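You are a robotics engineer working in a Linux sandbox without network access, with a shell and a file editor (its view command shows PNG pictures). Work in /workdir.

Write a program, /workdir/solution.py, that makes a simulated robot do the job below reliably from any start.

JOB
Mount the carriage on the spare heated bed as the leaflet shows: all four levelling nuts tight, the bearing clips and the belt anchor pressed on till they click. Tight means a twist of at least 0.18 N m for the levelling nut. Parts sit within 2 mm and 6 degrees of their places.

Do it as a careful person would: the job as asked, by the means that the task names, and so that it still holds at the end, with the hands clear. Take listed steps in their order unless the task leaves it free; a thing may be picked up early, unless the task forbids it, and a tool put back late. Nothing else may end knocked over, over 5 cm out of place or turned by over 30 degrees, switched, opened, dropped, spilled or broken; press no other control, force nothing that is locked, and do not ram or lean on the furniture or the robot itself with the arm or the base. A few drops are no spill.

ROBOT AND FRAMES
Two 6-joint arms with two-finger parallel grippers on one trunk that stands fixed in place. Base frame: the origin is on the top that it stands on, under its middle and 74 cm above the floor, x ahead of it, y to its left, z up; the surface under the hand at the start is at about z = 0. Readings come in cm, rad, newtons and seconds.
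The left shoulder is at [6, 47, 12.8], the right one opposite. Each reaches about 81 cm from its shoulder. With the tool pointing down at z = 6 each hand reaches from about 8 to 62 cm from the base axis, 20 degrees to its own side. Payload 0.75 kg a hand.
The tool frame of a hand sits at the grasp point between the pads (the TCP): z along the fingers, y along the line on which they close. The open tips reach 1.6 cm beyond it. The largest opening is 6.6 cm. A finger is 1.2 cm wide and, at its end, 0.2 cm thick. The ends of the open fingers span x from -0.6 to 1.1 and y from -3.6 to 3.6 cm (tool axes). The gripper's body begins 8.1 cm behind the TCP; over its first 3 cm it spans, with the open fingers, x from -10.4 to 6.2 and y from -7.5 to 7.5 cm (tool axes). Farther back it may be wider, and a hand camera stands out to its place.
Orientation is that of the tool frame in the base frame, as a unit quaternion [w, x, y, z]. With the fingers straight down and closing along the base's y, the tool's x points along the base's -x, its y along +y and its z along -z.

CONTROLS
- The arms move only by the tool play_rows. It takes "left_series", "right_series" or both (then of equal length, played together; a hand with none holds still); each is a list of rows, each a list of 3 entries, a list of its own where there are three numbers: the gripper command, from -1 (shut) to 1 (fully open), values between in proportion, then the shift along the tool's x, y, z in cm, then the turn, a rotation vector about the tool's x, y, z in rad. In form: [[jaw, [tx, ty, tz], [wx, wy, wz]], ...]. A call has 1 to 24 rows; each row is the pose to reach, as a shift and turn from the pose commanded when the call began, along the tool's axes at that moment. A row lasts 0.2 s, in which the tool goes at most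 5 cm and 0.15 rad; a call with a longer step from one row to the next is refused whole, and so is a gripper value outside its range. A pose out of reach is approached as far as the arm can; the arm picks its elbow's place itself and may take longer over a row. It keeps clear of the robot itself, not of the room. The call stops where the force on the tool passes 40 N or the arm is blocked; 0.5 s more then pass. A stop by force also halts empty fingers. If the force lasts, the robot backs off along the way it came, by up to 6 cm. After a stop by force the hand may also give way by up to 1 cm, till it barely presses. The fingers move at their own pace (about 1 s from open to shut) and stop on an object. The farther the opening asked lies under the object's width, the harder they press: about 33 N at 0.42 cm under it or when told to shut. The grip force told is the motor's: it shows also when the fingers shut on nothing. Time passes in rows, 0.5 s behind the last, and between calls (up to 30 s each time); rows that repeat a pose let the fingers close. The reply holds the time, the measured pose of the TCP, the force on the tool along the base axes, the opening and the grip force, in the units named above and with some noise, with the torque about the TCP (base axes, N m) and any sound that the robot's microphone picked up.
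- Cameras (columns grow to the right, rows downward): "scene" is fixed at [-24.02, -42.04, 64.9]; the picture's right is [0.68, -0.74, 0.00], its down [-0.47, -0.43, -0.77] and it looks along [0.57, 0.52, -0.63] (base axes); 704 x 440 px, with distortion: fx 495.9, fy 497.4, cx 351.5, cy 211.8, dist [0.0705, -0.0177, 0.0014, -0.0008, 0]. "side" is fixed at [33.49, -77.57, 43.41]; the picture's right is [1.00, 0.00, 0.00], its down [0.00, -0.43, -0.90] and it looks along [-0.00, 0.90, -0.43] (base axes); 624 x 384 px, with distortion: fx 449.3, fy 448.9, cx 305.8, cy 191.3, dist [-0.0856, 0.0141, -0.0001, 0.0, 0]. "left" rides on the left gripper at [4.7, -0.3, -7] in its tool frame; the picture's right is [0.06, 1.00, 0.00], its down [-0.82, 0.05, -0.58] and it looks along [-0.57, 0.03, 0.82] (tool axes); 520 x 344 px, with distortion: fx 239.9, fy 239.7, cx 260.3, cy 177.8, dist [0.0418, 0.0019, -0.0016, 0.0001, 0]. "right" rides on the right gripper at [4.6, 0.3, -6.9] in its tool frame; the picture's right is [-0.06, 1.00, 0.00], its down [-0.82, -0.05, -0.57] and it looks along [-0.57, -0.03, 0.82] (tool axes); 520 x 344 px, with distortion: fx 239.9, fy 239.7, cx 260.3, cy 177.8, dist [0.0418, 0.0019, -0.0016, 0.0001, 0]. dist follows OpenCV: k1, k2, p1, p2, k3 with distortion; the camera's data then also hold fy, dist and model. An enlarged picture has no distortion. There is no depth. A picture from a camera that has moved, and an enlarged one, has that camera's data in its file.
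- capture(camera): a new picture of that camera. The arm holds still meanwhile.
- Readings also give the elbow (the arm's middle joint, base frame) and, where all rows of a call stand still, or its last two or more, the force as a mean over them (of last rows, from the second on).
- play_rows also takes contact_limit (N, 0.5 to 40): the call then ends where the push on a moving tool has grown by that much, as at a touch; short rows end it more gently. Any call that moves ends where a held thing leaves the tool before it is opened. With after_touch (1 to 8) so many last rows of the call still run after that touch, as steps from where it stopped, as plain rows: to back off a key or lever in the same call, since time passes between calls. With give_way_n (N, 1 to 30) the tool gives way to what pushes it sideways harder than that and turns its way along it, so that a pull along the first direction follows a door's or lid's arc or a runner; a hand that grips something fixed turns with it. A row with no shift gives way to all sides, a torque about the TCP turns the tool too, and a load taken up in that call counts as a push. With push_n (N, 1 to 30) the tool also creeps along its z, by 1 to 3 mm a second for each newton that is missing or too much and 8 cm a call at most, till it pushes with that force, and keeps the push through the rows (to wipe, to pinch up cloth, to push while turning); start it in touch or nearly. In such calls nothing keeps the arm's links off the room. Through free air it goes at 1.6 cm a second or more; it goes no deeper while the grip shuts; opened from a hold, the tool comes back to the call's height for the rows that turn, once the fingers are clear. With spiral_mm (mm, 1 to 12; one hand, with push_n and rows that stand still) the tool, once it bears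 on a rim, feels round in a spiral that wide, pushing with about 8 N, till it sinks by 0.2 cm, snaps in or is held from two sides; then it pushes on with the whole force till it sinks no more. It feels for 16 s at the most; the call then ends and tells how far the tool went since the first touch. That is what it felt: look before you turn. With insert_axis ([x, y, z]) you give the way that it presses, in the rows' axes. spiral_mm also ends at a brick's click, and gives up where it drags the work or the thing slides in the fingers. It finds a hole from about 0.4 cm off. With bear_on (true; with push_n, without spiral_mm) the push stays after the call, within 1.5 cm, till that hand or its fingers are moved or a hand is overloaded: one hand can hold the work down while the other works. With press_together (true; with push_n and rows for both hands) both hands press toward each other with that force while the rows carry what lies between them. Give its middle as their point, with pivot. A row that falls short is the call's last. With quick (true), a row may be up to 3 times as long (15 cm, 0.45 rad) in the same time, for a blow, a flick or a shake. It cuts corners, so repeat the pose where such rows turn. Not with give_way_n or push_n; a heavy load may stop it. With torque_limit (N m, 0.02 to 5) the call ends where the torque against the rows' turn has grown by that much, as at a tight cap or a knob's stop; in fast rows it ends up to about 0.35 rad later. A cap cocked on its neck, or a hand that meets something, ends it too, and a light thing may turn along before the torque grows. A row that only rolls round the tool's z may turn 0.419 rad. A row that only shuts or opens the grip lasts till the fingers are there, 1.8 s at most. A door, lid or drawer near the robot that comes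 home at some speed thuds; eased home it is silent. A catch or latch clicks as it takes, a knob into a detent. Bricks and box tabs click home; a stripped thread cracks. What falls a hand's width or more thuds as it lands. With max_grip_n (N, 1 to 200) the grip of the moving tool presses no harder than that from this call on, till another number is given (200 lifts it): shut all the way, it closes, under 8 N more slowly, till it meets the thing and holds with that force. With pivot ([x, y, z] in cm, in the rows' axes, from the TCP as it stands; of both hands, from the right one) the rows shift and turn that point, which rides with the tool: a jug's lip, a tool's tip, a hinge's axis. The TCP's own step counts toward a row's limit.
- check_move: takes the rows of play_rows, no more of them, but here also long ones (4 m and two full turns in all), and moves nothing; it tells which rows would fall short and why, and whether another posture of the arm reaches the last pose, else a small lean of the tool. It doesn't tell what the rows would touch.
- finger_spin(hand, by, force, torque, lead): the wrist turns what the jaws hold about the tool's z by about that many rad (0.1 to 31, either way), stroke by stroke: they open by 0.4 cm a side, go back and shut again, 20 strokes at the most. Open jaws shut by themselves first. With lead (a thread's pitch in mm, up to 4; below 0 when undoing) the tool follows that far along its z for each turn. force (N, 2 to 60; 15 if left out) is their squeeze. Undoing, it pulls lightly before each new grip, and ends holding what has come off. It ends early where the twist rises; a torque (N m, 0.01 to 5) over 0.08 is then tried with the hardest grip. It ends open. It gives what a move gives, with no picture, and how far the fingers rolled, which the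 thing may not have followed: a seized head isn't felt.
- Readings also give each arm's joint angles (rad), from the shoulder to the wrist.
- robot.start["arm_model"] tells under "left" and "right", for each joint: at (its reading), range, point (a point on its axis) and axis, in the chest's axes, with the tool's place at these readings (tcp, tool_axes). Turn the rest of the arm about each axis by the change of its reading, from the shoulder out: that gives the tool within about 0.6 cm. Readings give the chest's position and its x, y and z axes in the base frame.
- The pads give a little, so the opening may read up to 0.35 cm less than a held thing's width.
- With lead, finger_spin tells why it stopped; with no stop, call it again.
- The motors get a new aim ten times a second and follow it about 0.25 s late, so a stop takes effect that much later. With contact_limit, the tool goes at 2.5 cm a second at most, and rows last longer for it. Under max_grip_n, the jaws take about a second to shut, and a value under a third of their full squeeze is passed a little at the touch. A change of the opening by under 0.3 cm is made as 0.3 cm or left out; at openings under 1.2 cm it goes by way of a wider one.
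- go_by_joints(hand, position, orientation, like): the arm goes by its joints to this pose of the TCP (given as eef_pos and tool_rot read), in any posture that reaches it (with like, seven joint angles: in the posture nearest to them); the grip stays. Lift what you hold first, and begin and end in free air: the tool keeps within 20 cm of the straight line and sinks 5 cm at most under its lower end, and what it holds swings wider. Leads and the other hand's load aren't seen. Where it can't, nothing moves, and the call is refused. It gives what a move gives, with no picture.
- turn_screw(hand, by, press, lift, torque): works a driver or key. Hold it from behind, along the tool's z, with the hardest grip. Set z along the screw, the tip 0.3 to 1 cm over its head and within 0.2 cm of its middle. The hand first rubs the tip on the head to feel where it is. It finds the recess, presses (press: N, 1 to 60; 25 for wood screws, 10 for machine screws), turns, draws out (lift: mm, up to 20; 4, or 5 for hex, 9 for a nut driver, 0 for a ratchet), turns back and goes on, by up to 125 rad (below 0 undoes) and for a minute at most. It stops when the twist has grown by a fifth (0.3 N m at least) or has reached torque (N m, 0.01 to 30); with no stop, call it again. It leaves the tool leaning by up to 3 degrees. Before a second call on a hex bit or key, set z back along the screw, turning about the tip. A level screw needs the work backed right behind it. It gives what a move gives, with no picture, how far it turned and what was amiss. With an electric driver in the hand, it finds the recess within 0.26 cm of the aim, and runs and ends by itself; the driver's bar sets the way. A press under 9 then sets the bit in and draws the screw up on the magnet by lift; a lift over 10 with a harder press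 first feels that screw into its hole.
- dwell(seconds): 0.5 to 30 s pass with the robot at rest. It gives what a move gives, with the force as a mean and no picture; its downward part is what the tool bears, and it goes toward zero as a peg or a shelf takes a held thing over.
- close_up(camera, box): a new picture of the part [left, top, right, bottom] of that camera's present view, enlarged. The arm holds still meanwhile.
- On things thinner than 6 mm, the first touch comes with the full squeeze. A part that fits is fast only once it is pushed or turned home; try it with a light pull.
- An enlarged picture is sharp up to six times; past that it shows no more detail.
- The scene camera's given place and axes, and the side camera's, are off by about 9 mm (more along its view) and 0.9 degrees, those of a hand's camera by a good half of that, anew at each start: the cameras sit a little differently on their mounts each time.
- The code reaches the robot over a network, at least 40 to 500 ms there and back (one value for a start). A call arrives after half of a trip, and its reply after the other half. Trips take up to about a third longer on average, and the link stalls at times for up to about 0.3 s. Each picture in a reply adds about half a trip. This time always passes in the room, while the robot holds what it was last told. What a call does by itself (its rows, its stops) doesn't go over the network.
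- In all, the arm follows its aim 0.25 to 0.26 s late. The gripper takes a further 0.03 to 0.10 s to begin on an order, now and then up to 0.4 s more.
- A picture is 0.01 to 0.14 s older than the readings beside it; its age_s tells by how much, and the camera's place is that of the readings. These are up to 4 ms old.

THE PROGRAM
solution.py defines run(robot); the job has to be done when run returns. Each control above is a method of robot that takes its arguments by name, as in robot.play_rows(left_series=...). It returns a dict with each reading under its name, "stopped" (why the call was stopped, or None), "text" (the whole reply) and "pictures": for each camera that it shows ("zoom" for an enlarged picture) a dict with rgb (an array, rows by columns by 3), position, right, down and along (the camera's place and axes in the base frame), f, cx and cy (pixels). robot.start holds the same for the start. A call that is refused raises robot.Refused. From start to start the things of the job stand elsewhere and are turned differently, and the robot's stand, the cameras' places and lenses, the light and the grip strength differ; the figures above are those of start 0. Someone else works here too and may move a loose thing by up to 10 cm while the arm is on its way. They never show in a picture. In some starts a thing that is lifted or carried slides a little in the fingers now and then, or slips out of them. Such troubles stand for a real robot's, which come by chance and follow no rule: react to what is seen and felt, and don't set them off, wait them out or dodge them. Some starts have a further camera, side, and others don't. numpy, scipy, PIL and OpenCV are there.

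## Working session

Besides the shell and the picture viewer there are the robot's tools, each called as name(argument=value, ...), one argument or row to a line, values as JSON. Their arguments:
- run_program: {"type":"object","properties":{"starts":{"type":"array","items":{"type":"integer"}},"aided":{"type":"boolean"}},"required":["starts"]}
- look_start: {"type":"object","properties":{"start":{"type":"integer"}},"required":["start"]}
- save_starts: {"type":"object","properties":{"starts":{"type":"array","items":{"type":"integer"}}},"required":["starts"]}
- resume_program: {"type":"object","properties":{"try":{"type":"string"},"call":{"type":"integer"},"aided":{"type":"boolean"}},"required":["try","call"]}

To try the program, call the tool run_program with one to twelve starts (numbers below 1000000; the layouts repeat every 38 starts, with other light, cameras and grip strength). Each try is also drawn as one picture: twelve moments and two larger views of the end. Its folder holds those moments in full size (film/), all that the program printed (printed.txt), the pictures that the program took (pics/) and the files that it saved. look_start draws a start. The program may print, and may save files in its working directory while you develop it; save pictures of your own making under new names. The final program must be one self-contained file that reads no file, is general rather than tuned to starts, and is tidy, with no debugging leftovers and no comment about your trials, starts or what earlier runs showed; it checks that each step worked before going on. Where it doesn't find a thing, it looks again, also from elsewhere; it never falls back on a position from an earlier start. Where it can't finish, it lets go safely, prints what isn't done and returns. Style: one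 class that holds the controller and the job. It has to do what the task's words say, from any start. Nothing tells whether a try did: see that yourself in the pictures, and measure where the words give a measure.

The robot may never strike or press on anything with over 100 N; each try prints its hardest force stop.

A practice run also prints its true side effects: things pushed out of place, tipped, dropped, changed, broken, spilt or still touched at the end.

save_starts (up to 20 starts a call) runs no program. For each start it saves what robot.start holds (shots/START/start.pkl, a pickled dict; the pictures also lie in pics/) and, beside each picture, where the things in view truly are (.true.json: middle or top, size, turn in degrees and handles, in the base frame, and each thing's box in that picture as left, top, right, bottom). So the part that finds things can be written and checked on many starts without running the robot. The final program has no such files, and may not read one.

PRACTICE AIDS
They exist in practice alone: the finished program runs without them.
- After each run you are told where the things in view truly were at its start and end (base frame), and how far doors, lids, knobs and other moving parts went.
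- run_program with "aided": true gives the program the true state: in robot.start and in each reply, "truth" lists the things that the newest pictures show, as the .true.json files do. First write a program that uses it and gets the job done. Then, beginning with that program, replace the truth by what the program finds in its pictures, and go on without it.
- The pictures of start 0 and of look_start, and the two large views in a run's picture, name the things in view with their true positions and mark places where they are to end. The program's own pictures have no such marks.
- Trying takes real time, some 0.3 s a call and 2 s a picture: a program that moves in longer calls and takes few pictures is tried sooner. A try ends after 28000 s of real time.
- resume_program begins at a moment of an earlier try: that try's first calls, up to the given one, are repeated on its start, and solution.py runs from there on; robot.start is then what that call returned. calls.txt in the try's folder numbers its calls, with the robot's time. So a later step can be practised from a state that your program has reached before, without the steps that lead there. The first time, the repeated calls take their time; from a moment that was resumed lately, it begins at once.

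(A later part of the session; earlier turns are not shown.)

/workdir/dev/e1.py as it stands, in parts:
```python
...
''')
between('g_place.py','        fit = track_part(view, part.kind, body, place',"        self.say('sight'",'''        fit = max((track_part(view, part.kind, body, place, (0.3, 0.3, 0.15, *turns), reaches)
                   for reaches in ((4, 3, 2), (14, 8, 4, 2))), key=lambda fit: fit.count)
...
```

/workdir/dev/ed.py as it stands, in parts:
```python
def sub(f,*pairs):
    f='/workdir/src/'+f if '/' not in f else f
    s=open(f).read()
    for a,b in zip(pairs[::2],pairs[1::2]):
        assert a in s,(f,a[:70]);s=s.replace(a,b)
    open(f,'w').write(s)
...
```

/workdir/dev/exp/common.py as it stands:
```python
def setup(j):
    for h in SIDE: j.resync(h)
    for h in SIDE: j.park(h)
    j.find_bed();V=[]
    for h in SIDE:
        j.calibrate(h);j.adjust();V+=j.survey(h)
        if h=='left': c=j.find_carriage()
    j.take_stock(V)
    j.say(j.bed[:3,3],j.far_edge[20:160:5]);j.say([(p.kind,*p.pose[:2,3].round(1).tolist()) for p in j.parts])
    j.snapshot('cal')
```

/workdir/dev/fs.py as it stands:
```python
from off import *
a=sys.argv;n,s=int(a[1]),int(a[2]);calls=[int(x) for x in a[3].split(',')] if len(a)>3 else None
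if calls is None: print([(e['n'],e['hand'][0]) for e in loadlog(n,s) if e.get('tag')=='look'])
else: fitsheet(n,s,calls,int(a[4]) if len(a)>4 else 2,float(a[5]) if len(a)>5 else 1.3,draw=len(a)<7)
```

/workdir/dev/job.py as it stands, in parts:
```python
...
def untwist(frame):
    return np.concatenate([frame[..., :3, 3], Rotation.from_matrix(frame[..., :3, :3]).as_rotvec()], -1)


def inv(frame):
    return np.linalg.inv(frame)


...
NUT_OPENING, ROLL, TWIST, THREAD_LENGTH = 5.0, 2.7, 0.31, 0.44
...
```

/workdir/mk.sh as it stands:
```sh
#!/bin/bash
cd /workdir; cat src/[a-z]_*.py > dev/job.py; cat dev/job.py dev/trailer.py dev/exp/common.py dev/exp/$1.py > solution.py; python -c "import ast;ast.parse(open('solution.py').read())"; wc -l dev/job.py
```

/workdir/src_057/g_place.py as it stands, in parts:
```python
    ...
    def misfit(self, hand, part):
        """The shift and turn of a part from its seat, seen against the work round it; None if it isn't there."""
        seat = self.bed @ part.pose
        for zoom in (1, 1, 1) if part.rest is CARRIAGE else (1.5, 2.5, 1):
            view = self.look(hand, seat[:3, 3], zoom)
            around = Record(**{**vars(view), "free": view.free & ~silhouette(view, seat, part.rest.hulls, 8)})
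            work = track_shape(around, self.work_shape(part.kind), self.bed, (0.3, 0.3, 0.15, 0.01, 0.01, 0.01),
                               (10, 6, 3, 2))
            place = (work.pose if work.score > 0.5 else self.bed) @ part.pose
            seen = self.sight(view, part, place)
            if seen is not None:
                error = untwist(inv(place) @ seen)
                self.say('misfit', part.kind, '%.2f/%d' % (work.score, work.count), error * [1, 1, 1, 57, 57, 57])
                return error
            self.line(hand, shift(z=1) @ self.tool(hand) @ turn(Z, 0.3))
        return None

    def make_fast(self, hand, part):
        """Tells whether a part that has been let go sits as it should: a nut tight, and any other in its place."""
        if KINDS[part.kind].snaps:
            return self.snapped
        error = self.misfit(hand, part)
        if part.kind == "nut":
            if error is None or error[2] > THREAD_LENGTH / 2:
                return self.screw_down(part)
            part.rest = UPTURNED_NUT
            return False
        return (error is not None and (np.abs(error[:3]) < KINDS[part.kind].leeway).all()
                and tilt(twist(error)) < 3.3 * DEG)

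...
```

```bash
cd /workdir && for s in 280 282 284; do echo == $s; grep -E 'misfit nut|AMISS|picked nut|fitted nut|SEARCH|stop ' runs/059_start$s/dev.txt | awk '/picked nut/{f=1} f' | awk '/fitted nut/{n++} n<4' | cut -c1-120 | head -60; done
```

```text
== 280
[280 481s] picked nut [ 43.31 -20.03   0.06] [0.25 0.   2.14] 3.19 right (-10, 0) [0. 0. 0.] [-0.12 -0.06  0.14]
[294 503s] stop 0.84 [0. 0.] [-0.11 -0.06 -0.83]
[301 512s] misfit nut 0.67/146 [ 0.16  0.   -0.02  0.48 -0.78  0.  ]
[301 512s] AMISS nut
[316 534s] picked nut [41.76 -2.19  3.31] [0.32 0.   2.01] 3.19 right (-10, 0) [0. 0. 0.] [ 0.01 -0.05  0.02]
[344 579s] picked nut [ 28.03 -26.19   0.14] [0.37 0.   2.07] 3.22 right (-10, 0) [0. 0. 0.] [ 0.   -0.01  0.09]
[365 612s] stop 0.86 [0. 0.] [-0.09 -0.06 -0.86]
[372 620s] misfit nut 0.69/156 [ 0.12  0.04 -0.    0.34 -0.74  0.  ]
[372 620s] AMISS nut
[381 634s] picked nut [41.79 -2.25  3.32] [0.31 0.   2.05] 3.25 right (-10, 0) [0. 0. 0.] [-0.05 -0.07  0.06]
[407 682s] picked nut [51.06  8.21  0.02] [0.4 0.  2.1] 3.28 left (-20, 0) [0. 0. 0.] [-0.11  0.    0.03]
[424 708s] stop 1.28 [0. 0.] [-0.46 -0.03 -1.19]
[435 724s] stop 1.32 [0.04 0.04] [-0.49  0.04 -1.23]
[443 735s] stop 1.30 [-0.04  0.08] [-0.44  0.07 -1.22]
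[456 754s] stop 1.34 [-0.1   0.04] [-0.45 -0.07 -1.26]
[464 765s] stop 0.84 [ 0.06 -0.12] [-0.37  0.   -0.76]
[474 777s] misfit nut 1.00/61 [ 0.05 -0.08  0.5  -0.64  1.07  0.01]
[692 1128s] == fitted nut
[713 1169s] picked nut [51.68 15.55  0.02] [0.36 0.   1.93] 3.28 left (0, 0) [0. 0. 0.] [ 0.04 -0.06  0.03]
[727 1192s] stop 0.96 [0. 0.] [ 0.02 -0.   -0.96]
[734 1201s] misfit nut 0.95/106 [-0.06 -0.03  0.5  -0.42  0.41  0.  ]
[830 1384s] == fitted nut
[848 1416s] picked nut [17.99 -0.18  0.11] [0.01 0.   1.92] 3.28 right (38, 0) [  -0.    -0.  -134.3] [-0.02 -0.06 -0.02
[879 1470s] picked nut [17.93  5.92  0.19] [-0.04  0.    1.97] 3.25 right (38, 0) [  0.     0.   -29.85] [-0.05  0.07  0
[910 1529s] picked nut [20.05 -3.54  0.03] [-0.49  0.    2.71] 3.25 right (38, 270) [0. 0. 0.] [-0.02  0.07  0.1 ]
[940 1586s] picked nut [11.78 -9.88  0.13] [0.48 0.   2.  ] 3.28 right (0, 0) [ 0.  0. -0.] [-0.01  0.18  0.1 ]
[956 1610s] stop 0.96 [0. 0.] [ 0.03 -0.02 -0.96]
[965 1621s] misfit nut 0.80/88 [-0.13  0.01  0.14 -0.42 -0.61 -0.  ]
[965 1621s] AMISS nut
[975 1636s] picked nut [26.85 -2.1   3.29] [0.33 0.   2.02] 3.25 right (0, 0) [ 0.  0. -0.] [-0.05  0.06  0.12]
[1003 1678s] picked nut [17.71 -0.03  0.1 ] [0.02 0.   2.05] 3.19 right (38, 0) [  -0.    -0.  -134.3] [-0.11 -0.03  0.0
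[1033 1729s] picked nut [17.84 -3.86  0.02] [-0.48  0.    2.7 ] 3.19 right (38, 270) [0. 0. 0.] [-0.05  0.05  0.09]
[1063 1785s] picked nut [11.76 -9.92  0.11] [0.34 0.   1.89] 3.28 right (0, 0) [ 0.  0. -0.] [-0.01  0.04 -0.01]
[1082 1815s] stop 0.99 [0. 0.] [ 0.08 -0.04 -0.99]
[1089 1823s] misfit nut 0.78/89 [-0.12 -0.03  0.49 -0.59 -0.76 -0.  ]
[1184 2001s] == fitted nut
[1202 2034s] picked nut [22.19 -9.8   0.11] [-0.5  0.   2.7] 3.22 right (38, 270) [0. 0. 0.] [0.05 0.07 0.1 ]
[1231 2091s] picked nut [20.22 -6.14  0.2 ] [0.19 0.   1.99] 3.28 left (0, 0) [0. 0. 0.] [-0.06  0.1   0.09]
[1246 2116s] stop 0.90 [0. 0.] [-0.01 -0.09 -0.9 ]
[1254 2126s] misfit nut 0.96/105 [-0.   -0.02  0.14  0.26  0.03 -0.  ]
[1254 2126s] AMISS nut
[1264 2141s] picked nut [41.98 17.81  3.3 ] [0.34 0.   2.01] 3.28 left (0, 0) [0. 0. 0.] [-0.01 -0.04  0.11]
[1293 2194s] picked nut [17.87  0.42  0.07] [-0.04  0.    1.95] 3.25 right (38, 0) [  -0.    -0.  -134.3] [0.1  0.03 0.0
[1324 2247s] picked nut [19.76 -3.94  0.15] [-0.48  0.    2.57] 3.28 right (38, 270) [0. 0. 0.] [ 0.01 -0.01 -0.01]
[1356 2309s] picked nut [20.3  -6.33  0.13] [0.12 0.   1.88] 3.19 left (0, 0) [0. 0. 0.] [-0.23  0.12 -0.02]
[1374 2339s] stop 0.96 [0. 0.] [-0.    0.01 -0.96]
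[1381 2348s] misfit nut 0.96/106 [-0.04 -0.02  0.51 -0.04  0.56 -0.  ]
== 282
[341 558s] picked nut [ 44.1  -10.49   0.04] [0.27 0.   2.03] 3.28 right (-10, 0) [0. 0. 0.] [-0.1  -0.06  0.03]
[358 584s] stop 0.83 [0. 0.] [-0.14  0.03 -0.81]
[367 595s] misfit nut 0.72/109 [ 0.08 -0.14  0.07 -0.15 -0.92 -0.  ]
[367 595s] AMISS nut
[378 612s] picked nut [42.65 -1.66  3.28] [0.24 0.   2.06] 3.28 right (-10, 0) [0. 0. 0.] [-0.11 -0.11  0.05]
[406 657s] picked nut [ 50.29 -17.88   0.01] [0.3  0.   1.96] 3.28 right (-10, 0) [0. 0. 0.] [-0.06 -0.02 -0.04]
[420 679s] stop 0.93 [0. 0.] [-0.11  0.02 -0.93]
[429 689s] misfit nut 0.80/125 [ 0.01 -0.07  0.36 -0.38 -1.1  -0.  ]
[704 1110s] == fitted nut
[728 1153s] picked nut [52.   17.34  0.11] [-0.03  0.    1.79] 3.24 left (0, 0) [ 0.  0. -0.] [-0.22  0.26 -0.11]
[744 1179s] stop 0.76 [0. 0.] [ 0.08 -0.05 -0.76]
[752 1188s] misfit nut 1.00/107 [-0.08 -0.01  0.49 -0.49  0.62  0.  ]
[846 1373s] == fitted nut
[864 1406s] picked nut [ 14.7  -27.38   0.19] [0.35 0.   1.86] 3.28 right (0, 0) [0. 0. 0.] [ 0.    0.06 -0.04]
[880 1434s] stop 0.95 [0. 0.] [-0.02  0.01 -0.95]
[888 1443s] misfit nut 0.78/81 [-0.1  -0.04  0.47 -0.45 -1.05 -0.01]
[987 1630s] == fitted nut
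[1002 1653s] picked nut [17.95 -0.1   0.15] [-0.06  0.    2.03] 3.28 right (38, 0) [  -0.    -0.  -134.3] [0.04 0.02 0.1
[1035 1718s] picked nut [14.21 10.38  0.07] [-0.6   0.    2.67] 3.2 left (38, 270) [0. 0. 0.] [-0.01 -0.1   0.14]
[1067 1781s] picked nut [20.21  5.54  0.1 ] [0.39 0.   1.99] 3.28 left (0, 0) [0. 0. 0.] [ 0.17 -0.04  0.09]
[1088 1815s] stop 0.72 [0. 0.] [ 0.02 -0.08 -0.72]
[1096 1824s] misfit nut 0.96/119 [-0.04  0.01  0.14  0.03  0.32 -0.  ]
[1096 1824s] AMISS nut
[1107 1841s] picked nut [42.58 18.09  3.35] [0.24 0.   1.79] 3.28 left (0, 0) [0. 0. 0.] [-0.1   0.13 -0.11]
[1140 1900s] picked nut [17.95 -0.02  0.12] [0.03 0.   1.94] 3.28 right (38, 0) [  -0.    -0.  -134.3] [ 0.06  0.06 -0.0
[1173 1964s] picked nut [14.16 10.41  0.06] [-0.68  0.    2.64] 3.24 left (38, 270) [0. 0. 0.] [ 0.09 -0.08  0.17]
[1202 2017s] picked nut [14.22 10.23  0.1 ] [0.29 0.   1.92] 3.28 left (0, 0) [0. 0. 0.] [0.16 0.06 0.02]
[1216 2041s] stop 1.50 [0. 0.] [ 0.13  0.02 -1.5 ]
[1230 2062s] stop 0.80 [ 0.   -0.02] [ 0.03 -0.09 -0.8 ]
[1237 2070s] misfit nut 0.94/111 [-0.08 -0.02  0.5   0.05  0.88 -0.  ]
== 284
[320 527s] picked nut [ 47.65 -20.14   0.09] [0.36 0.   1.92] 3.24 right (-10, 0) [0. 0. 0.] [ 0.03 -0.05 -0.06]
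[335 550s] stop 1.57 [0. 0.] [-0.23 -0.02 -1.55]
[344 562s] stop 1.00 [0.02 0.06] [-0.13 -0.02 -0.99]
[353 572s] misfit nut 0.89/127 [ 0.06 -0.14  0.1  -0.37 -1.32 -0.01]
[353 572s] AMISS nut
[364 588s] picked nut [43.39 -2.37  3.23] [0.19 0.   1.95] 3.2 right (-10, 0) [0. 0. 0.] [-0.06 -0.16 -0.06]
[395 634s] picked nut [ 46.1  -10.92   0.09] [0.35 0.   2.04] 3.2 right (-10, 0) [0. 0. 0.] [-0.04 -0.    0.06]
[409 654s] stop 1.49 [0. 0.] [-0.34  0.05 -1.45]
[419 667s] stop 0.87 [ 0.   -0.04] [-0.07 -0.03 -0.87]
[428 677s] misfit nut 0.82/137 [ 0.07 -0.13  0.09 -0.24 -1.28 -0.  ]
[428 677s] AMISS nut
[440 694s] picked nut [43.41 -2.38  3.26] [0.39 0.   2.02] 3.2 right (-10, 0) [0. 0. 0.] [-0.03  0.02  0.05]
[474 750s] picked nut [16.01 -4.14  0.13] [-0.06  0.    2.  ] 3.2 right (38, 0) [ 0.    0.   44.77] [0.   0.04 0.08]
[505 801s] picked nut [22.31 -7.87  0.12] [-0.46  0.    2.61] 3.2 right (38, 270) [0. 0. 0.] [-0.01 -0.08  0.01]
[535 852s] picked nut [22.1  -1.81  0.13] [0.17 0.   1.94] 3.28 right (-10, 0) [ 0.  0. -0.] [ 0.06 -0.21 -0.07]
[550 875s] stop 0.81 [0. 0.] [-0.07 -0.05 -0.81]
[558 884s] misfit nut 0.90/128 [ 0.01 -0.05 -0.24 -0.59 -0.97 -0.01]
[558 884s] AMISS nut
[570 900s] picked nut [43.37 -2.41  3.26] [0.42 0.   2.06] 3.28 right (-10, 0) [ 0.  0. -0.] [0.04 0.03 0.09]
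[599 946s] picked nut [16.06 -4.06  0.17] [-0.1   0.    1.99] 3.28 right (38, 0) [ 0.    0.   44.77] [-0.    0.1   0.09]
[627 992s] picked nut [22.14 -7.76  0.14] [-0.61  0.    2.56] 3.24 right (38, 270) [0. 0. 0.] [-0.11  0.07  0.06]
[656 1041s] picked nut [22.41 -7.66  0.13] [0.25 0.   2.08] 3.24 right (-10, 0) [0. 0. 0.] [-0.06 -0.12  0.08]
[671 1064s] stop 1.49 [0. 0.] [-0.32 -0.01 -1.46]
[683 1079s] stop 0.76 [-0.02 -0.02] [-0.04 -0.04 -0.76]
[692 1089s] misfit nut 0.78/105 [ 0.05 -0.17  0.06 -0.18 -1.02 -0.  ]
[692 1089s] AMISS nut
[702 1103s] picked nut [43.38 -2.42  3.28] [0.31 0.   2.04] 3.2 right (-10, 0) [0. 0. 0.] [-0.09 -0.04  0.05]
[731 1150s] picked nut [15.9  -4.17  0.15] [-0.06  0.    1.81] 3.28 right (38, 0) [ 0.    0.   44.77] [-0.13  0.09 -0.08
[761 1200s] picked nut [22.18 -7.75  0.13] [-0.62  0.    2.56] 3.24 right (38, 270) [0. 0. 0.] [-0.08  0.13  0.07]
[794 1253s] picked nut [22.39 -7.66  0.13] [0.18 0.   1.87] 3.28 right (-10, 0) [0. 0. 0.] [-0.04 -0.16 -0.14]
[811 1279s] stop 0.86 [0. 0.] [-0.03 -0.07 -0.86]
[819 1288s] misfit nut 0.94/91 [-0.22 -0.01  0.12 -0.29 -0.42 -0.  ]
[819 1288s] AMISS nut
[829 1302s] picked nut [43.38 -2.36  3.24] [0.59 0.   2.12] 3.24 right (-10, 0) [0. 0. 0.] [0.07 0.19 0.17]
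[859 1348s] picked nut [17.74 -4.06  0.09] [-0.11  0.    1.83] 3.28 right (38, 0) [ 0.    0.   44.77] [-0.13  0.14 -0.03
[890 1399s] picked nut [19.92 -9.56  0.1 ] [-0.56  0.    2.53] 3.2 right (38, 270) [0. 0. 0.] [-0.1   0.29  0.  ]
[920 1450s] picked nut [21.8  -1.65  0.14] [0.52 0.   2.17] 3.28 right (-10, 0) [ 0.  0. -0.] [-0.1   0.15  0.21]
[937 1475s] stop 1.46 [0. 0.] [-0.32 -0.07 -1.43]
[947 1488s] stop 0.90 [ 0.   -0.02] [ 0.07 -0.09 -0.91]
[956 1499s] misfit nut 0.91/115 [-0.19 -0.04  0.46 -0.35 -0.74 -0.  ]
[1167 1813s] == fitted nut
[1187 1848s] picked nut [15.84  3.72  0.15] [-0.05  0.    1.93] 3.2 right (38, 0) [ 0.    0.   29.85] [-0.2  -0.04  0.02
[1219 1900s] picked nut [22.33 -7.86  0.07] [-0.58  0.    2.76] 3.2 right (38, 270) [0. 0. 0.] [0.03 0.   0.19]
[1248 1955s] picked nut [22.19 -4.23  0.05] [0.26 0.   2.04] 3.28 left (0, 0) [0. 0. 0.] [-0.02  0.05  0.14]
[1264 1979s] stop 0.88 [0. 0.] [-0.03 -0.02 -0.88]
[1273 1990s] misfit nut 0.96/114 [-0.01 -0.01  0.13 -0.3   0.23  0.  ]
[1273 1990s] AMISS nut
[1285 2006s] picked nut [28.56 17.69  3.36] [0.25 0.   1.88] 3.28 left (0, 0) [0. 0. 0.] [ 0.03  0.07 -0.02]
[1317 2059s] picked nut [17.73 -3.34  0.14] [0.11 0.   1.96] 3.2 right (38, 0) [  -0.     -0.   -149.23] [-0.09  0.03 -0
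[1351 2115s] picked nut [22.04 -7.87  0.17] [-0.5   0.    2.63] 3.2 right (38, 270) [0. 0. 0.] [-0.01 -0.01  0.05]
[1390 2184s] picked nut [22.48 -4.22  0.06] [-0.05  0.    1.96] 3.2 left (0, 0) [0. 0. 0.] [-0.37  0.05  0.07]
[1405 2207s] stop 0.95 [0. 0.] [ 0.04 -0.04 -0.95]
[1413 2216s] misfit nut 0.97/99 [-0.08 -0.04  0.48 -0.55  0.34  0.  ]
[1500 2380s] == fitted nut
[1500 2380s] SEARCH nut
[1536 2453s] picked nut [39.86 -8.09  0.1 ] [0.46 0.   2.06] 3.28 right (0, 0) [0. 0. 0.] [0.06 0.14 0.16]
[1553 2478s] stop 0.91 [0. 0.] [ 0.01 -0.06 -0.91]
[1561 2487s] misfit nut 0.81/90 [-0.11 -0.02  0.5  -0.37 -0.51 -0.  ]
[1663 2670s] == fitted nut
[1679 2701s] picked nut [53.3   1.1   0.13] [0.76 0.   2.1 ] 3.24 left (-20, 0) [0. 0. 0.] [ 0.31 -0.06  0.15]
```

```bash
cd /workdir && for r in 050 052 056 057 059; do echo "$r: $(cat runs/${r}_start*/dev.txt | grep -c 'AMISS nut') in $(grep -l 'AMISS nut' runs/${r}_start*/dev.txt | wc -l)"; done; diff <(cat src_056/*.py) <(cat src/*.py) | grep -c '^[<>]'; python - <<'EOF'
import glob,re
for r in ('052','056','059'):
    out=[]
    for f in sorted(glob.glob('/workdir/runs/%s_start*/dev.txt'%r)):
        L=open(f).read().split('\n')
        hand=None;last=None
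        for i,l in enumerate(L):
            if 'picked nut' in l: hand=re.search('(left|right) (\(.*?\))',l).groups();fresh=True
            if 'misfit nut' in l and fresh:
                fresh=False
                num=lambda s:[float(x) for x in re.search(r'\[([^\[\]]*)\]$',s).group(1).split()]
                a=num(L[i-1]);b=num(l)
                if b[2]<0.35: out.append('%s %s %s sight z %.2f misfit z %.2f %s'%(f[-11:-8],l.split()[0],hand,a[2],b[2],l.split()[4]))
    print(r);print('\n'.join(out))
EOF
```

```text
050: 2 in 1
052: 0 in 0
056: 0 in 0
057: 6 in 4
059: 14 in 4
158
052

056
261 [388 ('right', '(-10, 0)') sight z 0.50 misfit z 0.26 0.86/140
265 [332 ('right', '(-10, 0)') sight z 0.49 misfit z 0.22 0.85/133
059
280 [301 ('right', '(-10, 0)') sight z 0.50 misfit z -0.02 0.67/146
280 [372 ('right', '(-10, 0)') sight z 0.53 misfit z -0.00 0.69/156
280 [965 ('right', '(0, 0)') sight z 0.09 misfit z 0.14 0.80/88
280 [1254 ('left', '(0, 0)') sight z 0.04 misfit z 0.14 0.96/105
282 [367 ('right', '(-10, 0)') sight z 0.35 misfit z 0.07 0.72/109
282 [1096 ('left', '(0, 0)') sight z 0.14 misfit z 0.14 0.96/119
284 [353 ('right', '(-10, 0)') sight z 0.51 misfit z 0.10 0.89/127
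284 [428 ('right', '(-10, 0)') sight z 0.46 misfit z 0.09 0.82/137
284 [558 ('right', '(-10, 0)') sight z 0.13 misfit z -0.24 0.90/128
284 [692 ('right', '(-10, 0)') sight z 0.49 misfit z 0.06 0.78/105
284 [819 ('right', '(-10, 0)') sight z 0.07 misfit z 0.12 0.94/91
284 [1273 ('left', '(0, 0)') sight z 0.16 misfit z 0.13 0.96/114
285 [348 ('right', '(-10, 0)') sight z 0.51 misfit z 0.08 0.58/115
285 [408 ('right', '(-10, 0)') sight z 0.53 misfit z 0.10 0.56/108<stdin>:8: SyntaxWarning: invalid escape sequence '\('
```

```bash
cd /workdir && python - <<'EOF'
import glob,re,numpy as np
A=[]
for r in ('054','055','056','057','059'):
    for f in sorted(glob.glob('/workdir/runs/%s_start*/dev.txt'%r)):
        L=open(f).read().split('\n')
        fresh=False
        for i,l in enumerate(L):
            if 'picked nut' in l: fresh=True
            if 'misfit nut' in l and fresh:
                fresh=False
                num=lambda s:[float(x) for x in re.search(r'\[([^\[\]]*)\]$',s).group(1).split()]
                A.append((num(L[i-1])[2],num(l)[2],'AMISS' in L[i+1],f[14:-8]))
a=np.array([x[:2] for x in A]);print(len(a))
print('sight',np.histogram(a[:,0],np.arange(-0.3,0.95,0.05))[0])
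print('misf ',np.histogram(a[:,1],np.arange(-0.3,0.95,0.05))[0])
for x in sorted(A):
    if x[0]<0.4: print(x)
EOF
```

```text
167
sight [ 0  0  0  0  0  0  1  6  8  7  0  0  1  1 32 54 51  4  1  0  0  0  0  1]
misf  [ 0  1  0  0  0  1  1 10 17  0  1  1  0  5 13 53 49 10  2  3  0  0  0  0]
(0.04, 0.14, True, '059_start280')
(0.05, 0.14, True, '057_start276')
(0.06, 0.09, True, '057_start271')
(0.07, 0.12, True, '059_start284')
(0.08, 0.13, False, '054_start6')
(0.09, 0.13, True, '055_start31')
(0.09, 0.14, True, '059_start280')
(0.11, 0.1, True, '055_start12')
(0.11, 0.12, True, '055_start6')
(0.11, 0.14, True, '055_start20')
(0.12, 0.06, False, '054_start6')
(0.13, -0.24, True, '059_start284')
(0.13, 0.12, True, '057_start269')
(0.14, 0.12, True, '055_start20')
(0.14, 0.14, True, '059_start282')
(0.15, 0.08, True, '055_start12')
(0.16, 0.08, True, '055_start6')
(0.16, 0.13, True, '059_start284')
(0.17, 0.06, True, '057_start274')
(0.18, 0.08, True, '055_start31')
(0.18, 0.14, True, '057_start274')
(0.19, 0.13, True, '057_start274')
(0.31, 0.48, False, '057_start271')
(0.35, 0.07, True, '059_start282')
```

```bash
cd /workdir && awk -F'[][ ]' '$2>=421 && $2<=430' runs/059_start285/dev.txt | cut -c1-200; awk -F'[][ ]' '$2>=420 && $2<=430' runs/059_start285/calls.txt 2>/dev/null| head; sed -n 421,430p runs/059_start285/calls.txt | cut -c1-200; cd dev; python fs.py 59 285 408,428,430,432 2 1.0
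```

```text
[423 689s] picked nut [42.74 -2.59  3.29] [0.09 0.   2.08] 3.22 right (-10, 0) [0. 0. 0.] [-0.15 -0.28  0.05]
[424 691s] SET ASIDE nut
[426 695s] NOTE play_rows {'stopped': 'stopped in row 8 (right hand): the force on the tool passed its limit at 40 N (the readings are from after the stop); the commanded pose is now the measured one'
[427 696s] SLIP the nut has slipped out of the right hand
248 420.9 s play_rows
249 421.1 s capture
250 421.4 s close_up
251 423.1 s play_rows
252 424.7 s play_rows
253 426.2 s play_rows
254 427.7 s play_rows
255 429.2 s play_rows
421 686.1 s play_rows
422 688.2 s play_rows
423 689.3 s play_rows
424 691.2 s play_rows
425 692.6 s play_rows
426 694.8 s play_rows
427 695.7 s go_by_joints
428 697.0 s play_rows
429 698.9 s play_rows
430 700.9 s play_rows
```

```bash
cd /workdir/dev && python - <<'EOF'
from ed import *
sub('g_place.py','''                error = untwist(inv(place) @ seen)
''','''                error = untwist(inv(place) @ seen)
                if part.kind == "nut":
                    # Seen by one corner, the plate may seem higher than it is by its own thickness.
                    error[2] = max(error[2], seen[2, 3] - seat[2, 3])
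''','error[2] > THREAD_LENGTH / 2:','error[2] > 0.6 * THREAD_LENGTH:')
EOF
cd ..; for s in 283 286 287 279 281; do echo == $s; grep -v -E '^\S+ \S+   (trim|feel)|held |gauge' runs/059_start$s/dev.txt | grep -B3 -A3 -E 'SET ASIDE|SEARCH|ASTRAY' | cut -c1-150; done
```

```text
== 283
[110 208s] misfit spacer 0.95/101 [-0.    0.03  0.03 -0.03  0.04  0.05]
[110 208s] == fitted spacer
[132 245s] picked spacer [49.78 -0.76  0.05] [0.09 0.   2.22] 1.38 left (20, 0) [0. 0. 0.] [ 0.02  0.03 -0.12]
[139 261s] SET ASIDE spacer
[164 298s] picked spacer [16.08 -0.01  0.06] [0.28 0.   2.27] 1.28 left (0, 0) [0. 0. 0.] [0.08 0.04 0.07]
[180 318s] stop 3.01 [0. 0.] [ 0.15  0.06 -3.  ]
[185 325s] sight spacer 0.96/66 [-0.01 -0.01  0.02 -0.28  0.01 -0.01]
== 286
[1619 2700s] press 22 [31.36  3.31  3.29] [-7.5, -15.6, 19.1] True
[1620 2702s] home 22 [31.37  3.29  3.27] [-1.9, -2.8, 29.0] True
[1624 2708s] == fitted clip
[1624 2708s] SEARCH clip
[1670 2803s] picked clip [20.68 12.33 -0.08] [0.25 0.   2.4 ] 2.78 left (0, 270) [0. 0. 0.] [-0.09 -0.03 -0.  ]
[1691 2838s] stop 0.15 [ 0.   -0.06] [-0.07 -0.03 -0.15]
[1692 2839s] press 10 [37.88 13.83  3.36] [3.6, -5.3, 12.0] False
== 287
[1043 1643s] sight bearing 1.00/58 [ 0.23  0.19 -0.06 -0.03 -0.38 -0.22]
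[1043 1643s] misfit bearing 0.90/313 [ 0.1   0.05 -0.06 -0.1   0.    0.02]
[1043 1643s] == fitted bearing
[1043 1643s] SEARCH bearing
[1086 1725s] picked bearing [5.6  5.68 0.02] [0.08 0.   2.17] 2.29 left (20, 0) [0. 0. 0.] [ 0.01 -0.15  0.11]
[1114 1765s] picked bearing [17.92 -0.03  0.02] [0.21 0.   2.36] 2.29 left (0, 0) [0. 0. 0.] [-0.09  0.16  0.11]
[1134 1791s] stop 0.04 [0. 0.] [-0.02 -0.06 -0.04]
== 279
[110 206s] sight spacer 0.99/69 [-0.04  0.1   0.07 -0.19 -0.4  -0.2 ]
[110 206s] misfit spacer 1.00/101 [ 0.04  0.08 -0.05  0.14 -0.5  -0.02]
[110 206s] == fitted spacer
[134 243s] ASTRAY [-1.11  1.01 -0.59] 0.41765301429283047
[146 260s] picked spacer [51.55  3.15  0.07] [0.58 0.   2.4 ] 1.3 left (-20, 0) [0. 0. 0.] [-0.07 -0.05  0.08]
[161 280s] stop 3.62 [0. 0.] [-1.4   0.02 -3.34]
[173 294s] stop 2.82 [0.   0.02] [-0.76  0.06 -2.72]
== 281
[904 1671s]   grip [0.37 0.04 2.02] 3.22
[910 1681s] tighten [0.13 0.15 0.32] 0.33 0.031999999999999584 3.22 0.4469005362916061
[912 1685s] == fitted nut
[936 1734s] ASTRAY [ 0.59 -0.51  0.32] 0.9371723786573083
[954 1770s] picked nut [51.97  0.36  0.13] [0.45 0.   2.18] 3.18 right (-30, 0) [0. 0. 0.] [-0.05 -0.16  0.03]
[984 1831s] picked nut [18.07  0.03  0.15] [0.45 0.   1.94] 3.18 left (0, 0) [0. 0. 0.] [ 0.1  -0.13  0.04]
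[996 1854s] stop 0.96 [0. 0.] [-0.03 -0.01 -0.96]
```

```bash
cd /workdir && ./mk.sh full && cat > dev/ev.sh <<'EOF'
#!/bin/bash
for d in /workdir/runs/$1_start*; do echo "== ${d##*start}: $(grep -c 'fitted' $d/dev.txt) fitted; $(grep -oE 'SLIP the \w+|AMISS \w+|SET ASIDE \w+|SEARCH \w+|ASTRAY|missed|RIDING|FALLEN \w+|DRAG |NO ROOM' $d/dev.txt | sort | uniq -c | tr -s ' \n' ' ')"; done
EOF
chmod +x dev/ev.sh
```

```text
2053 dev/job.py
```

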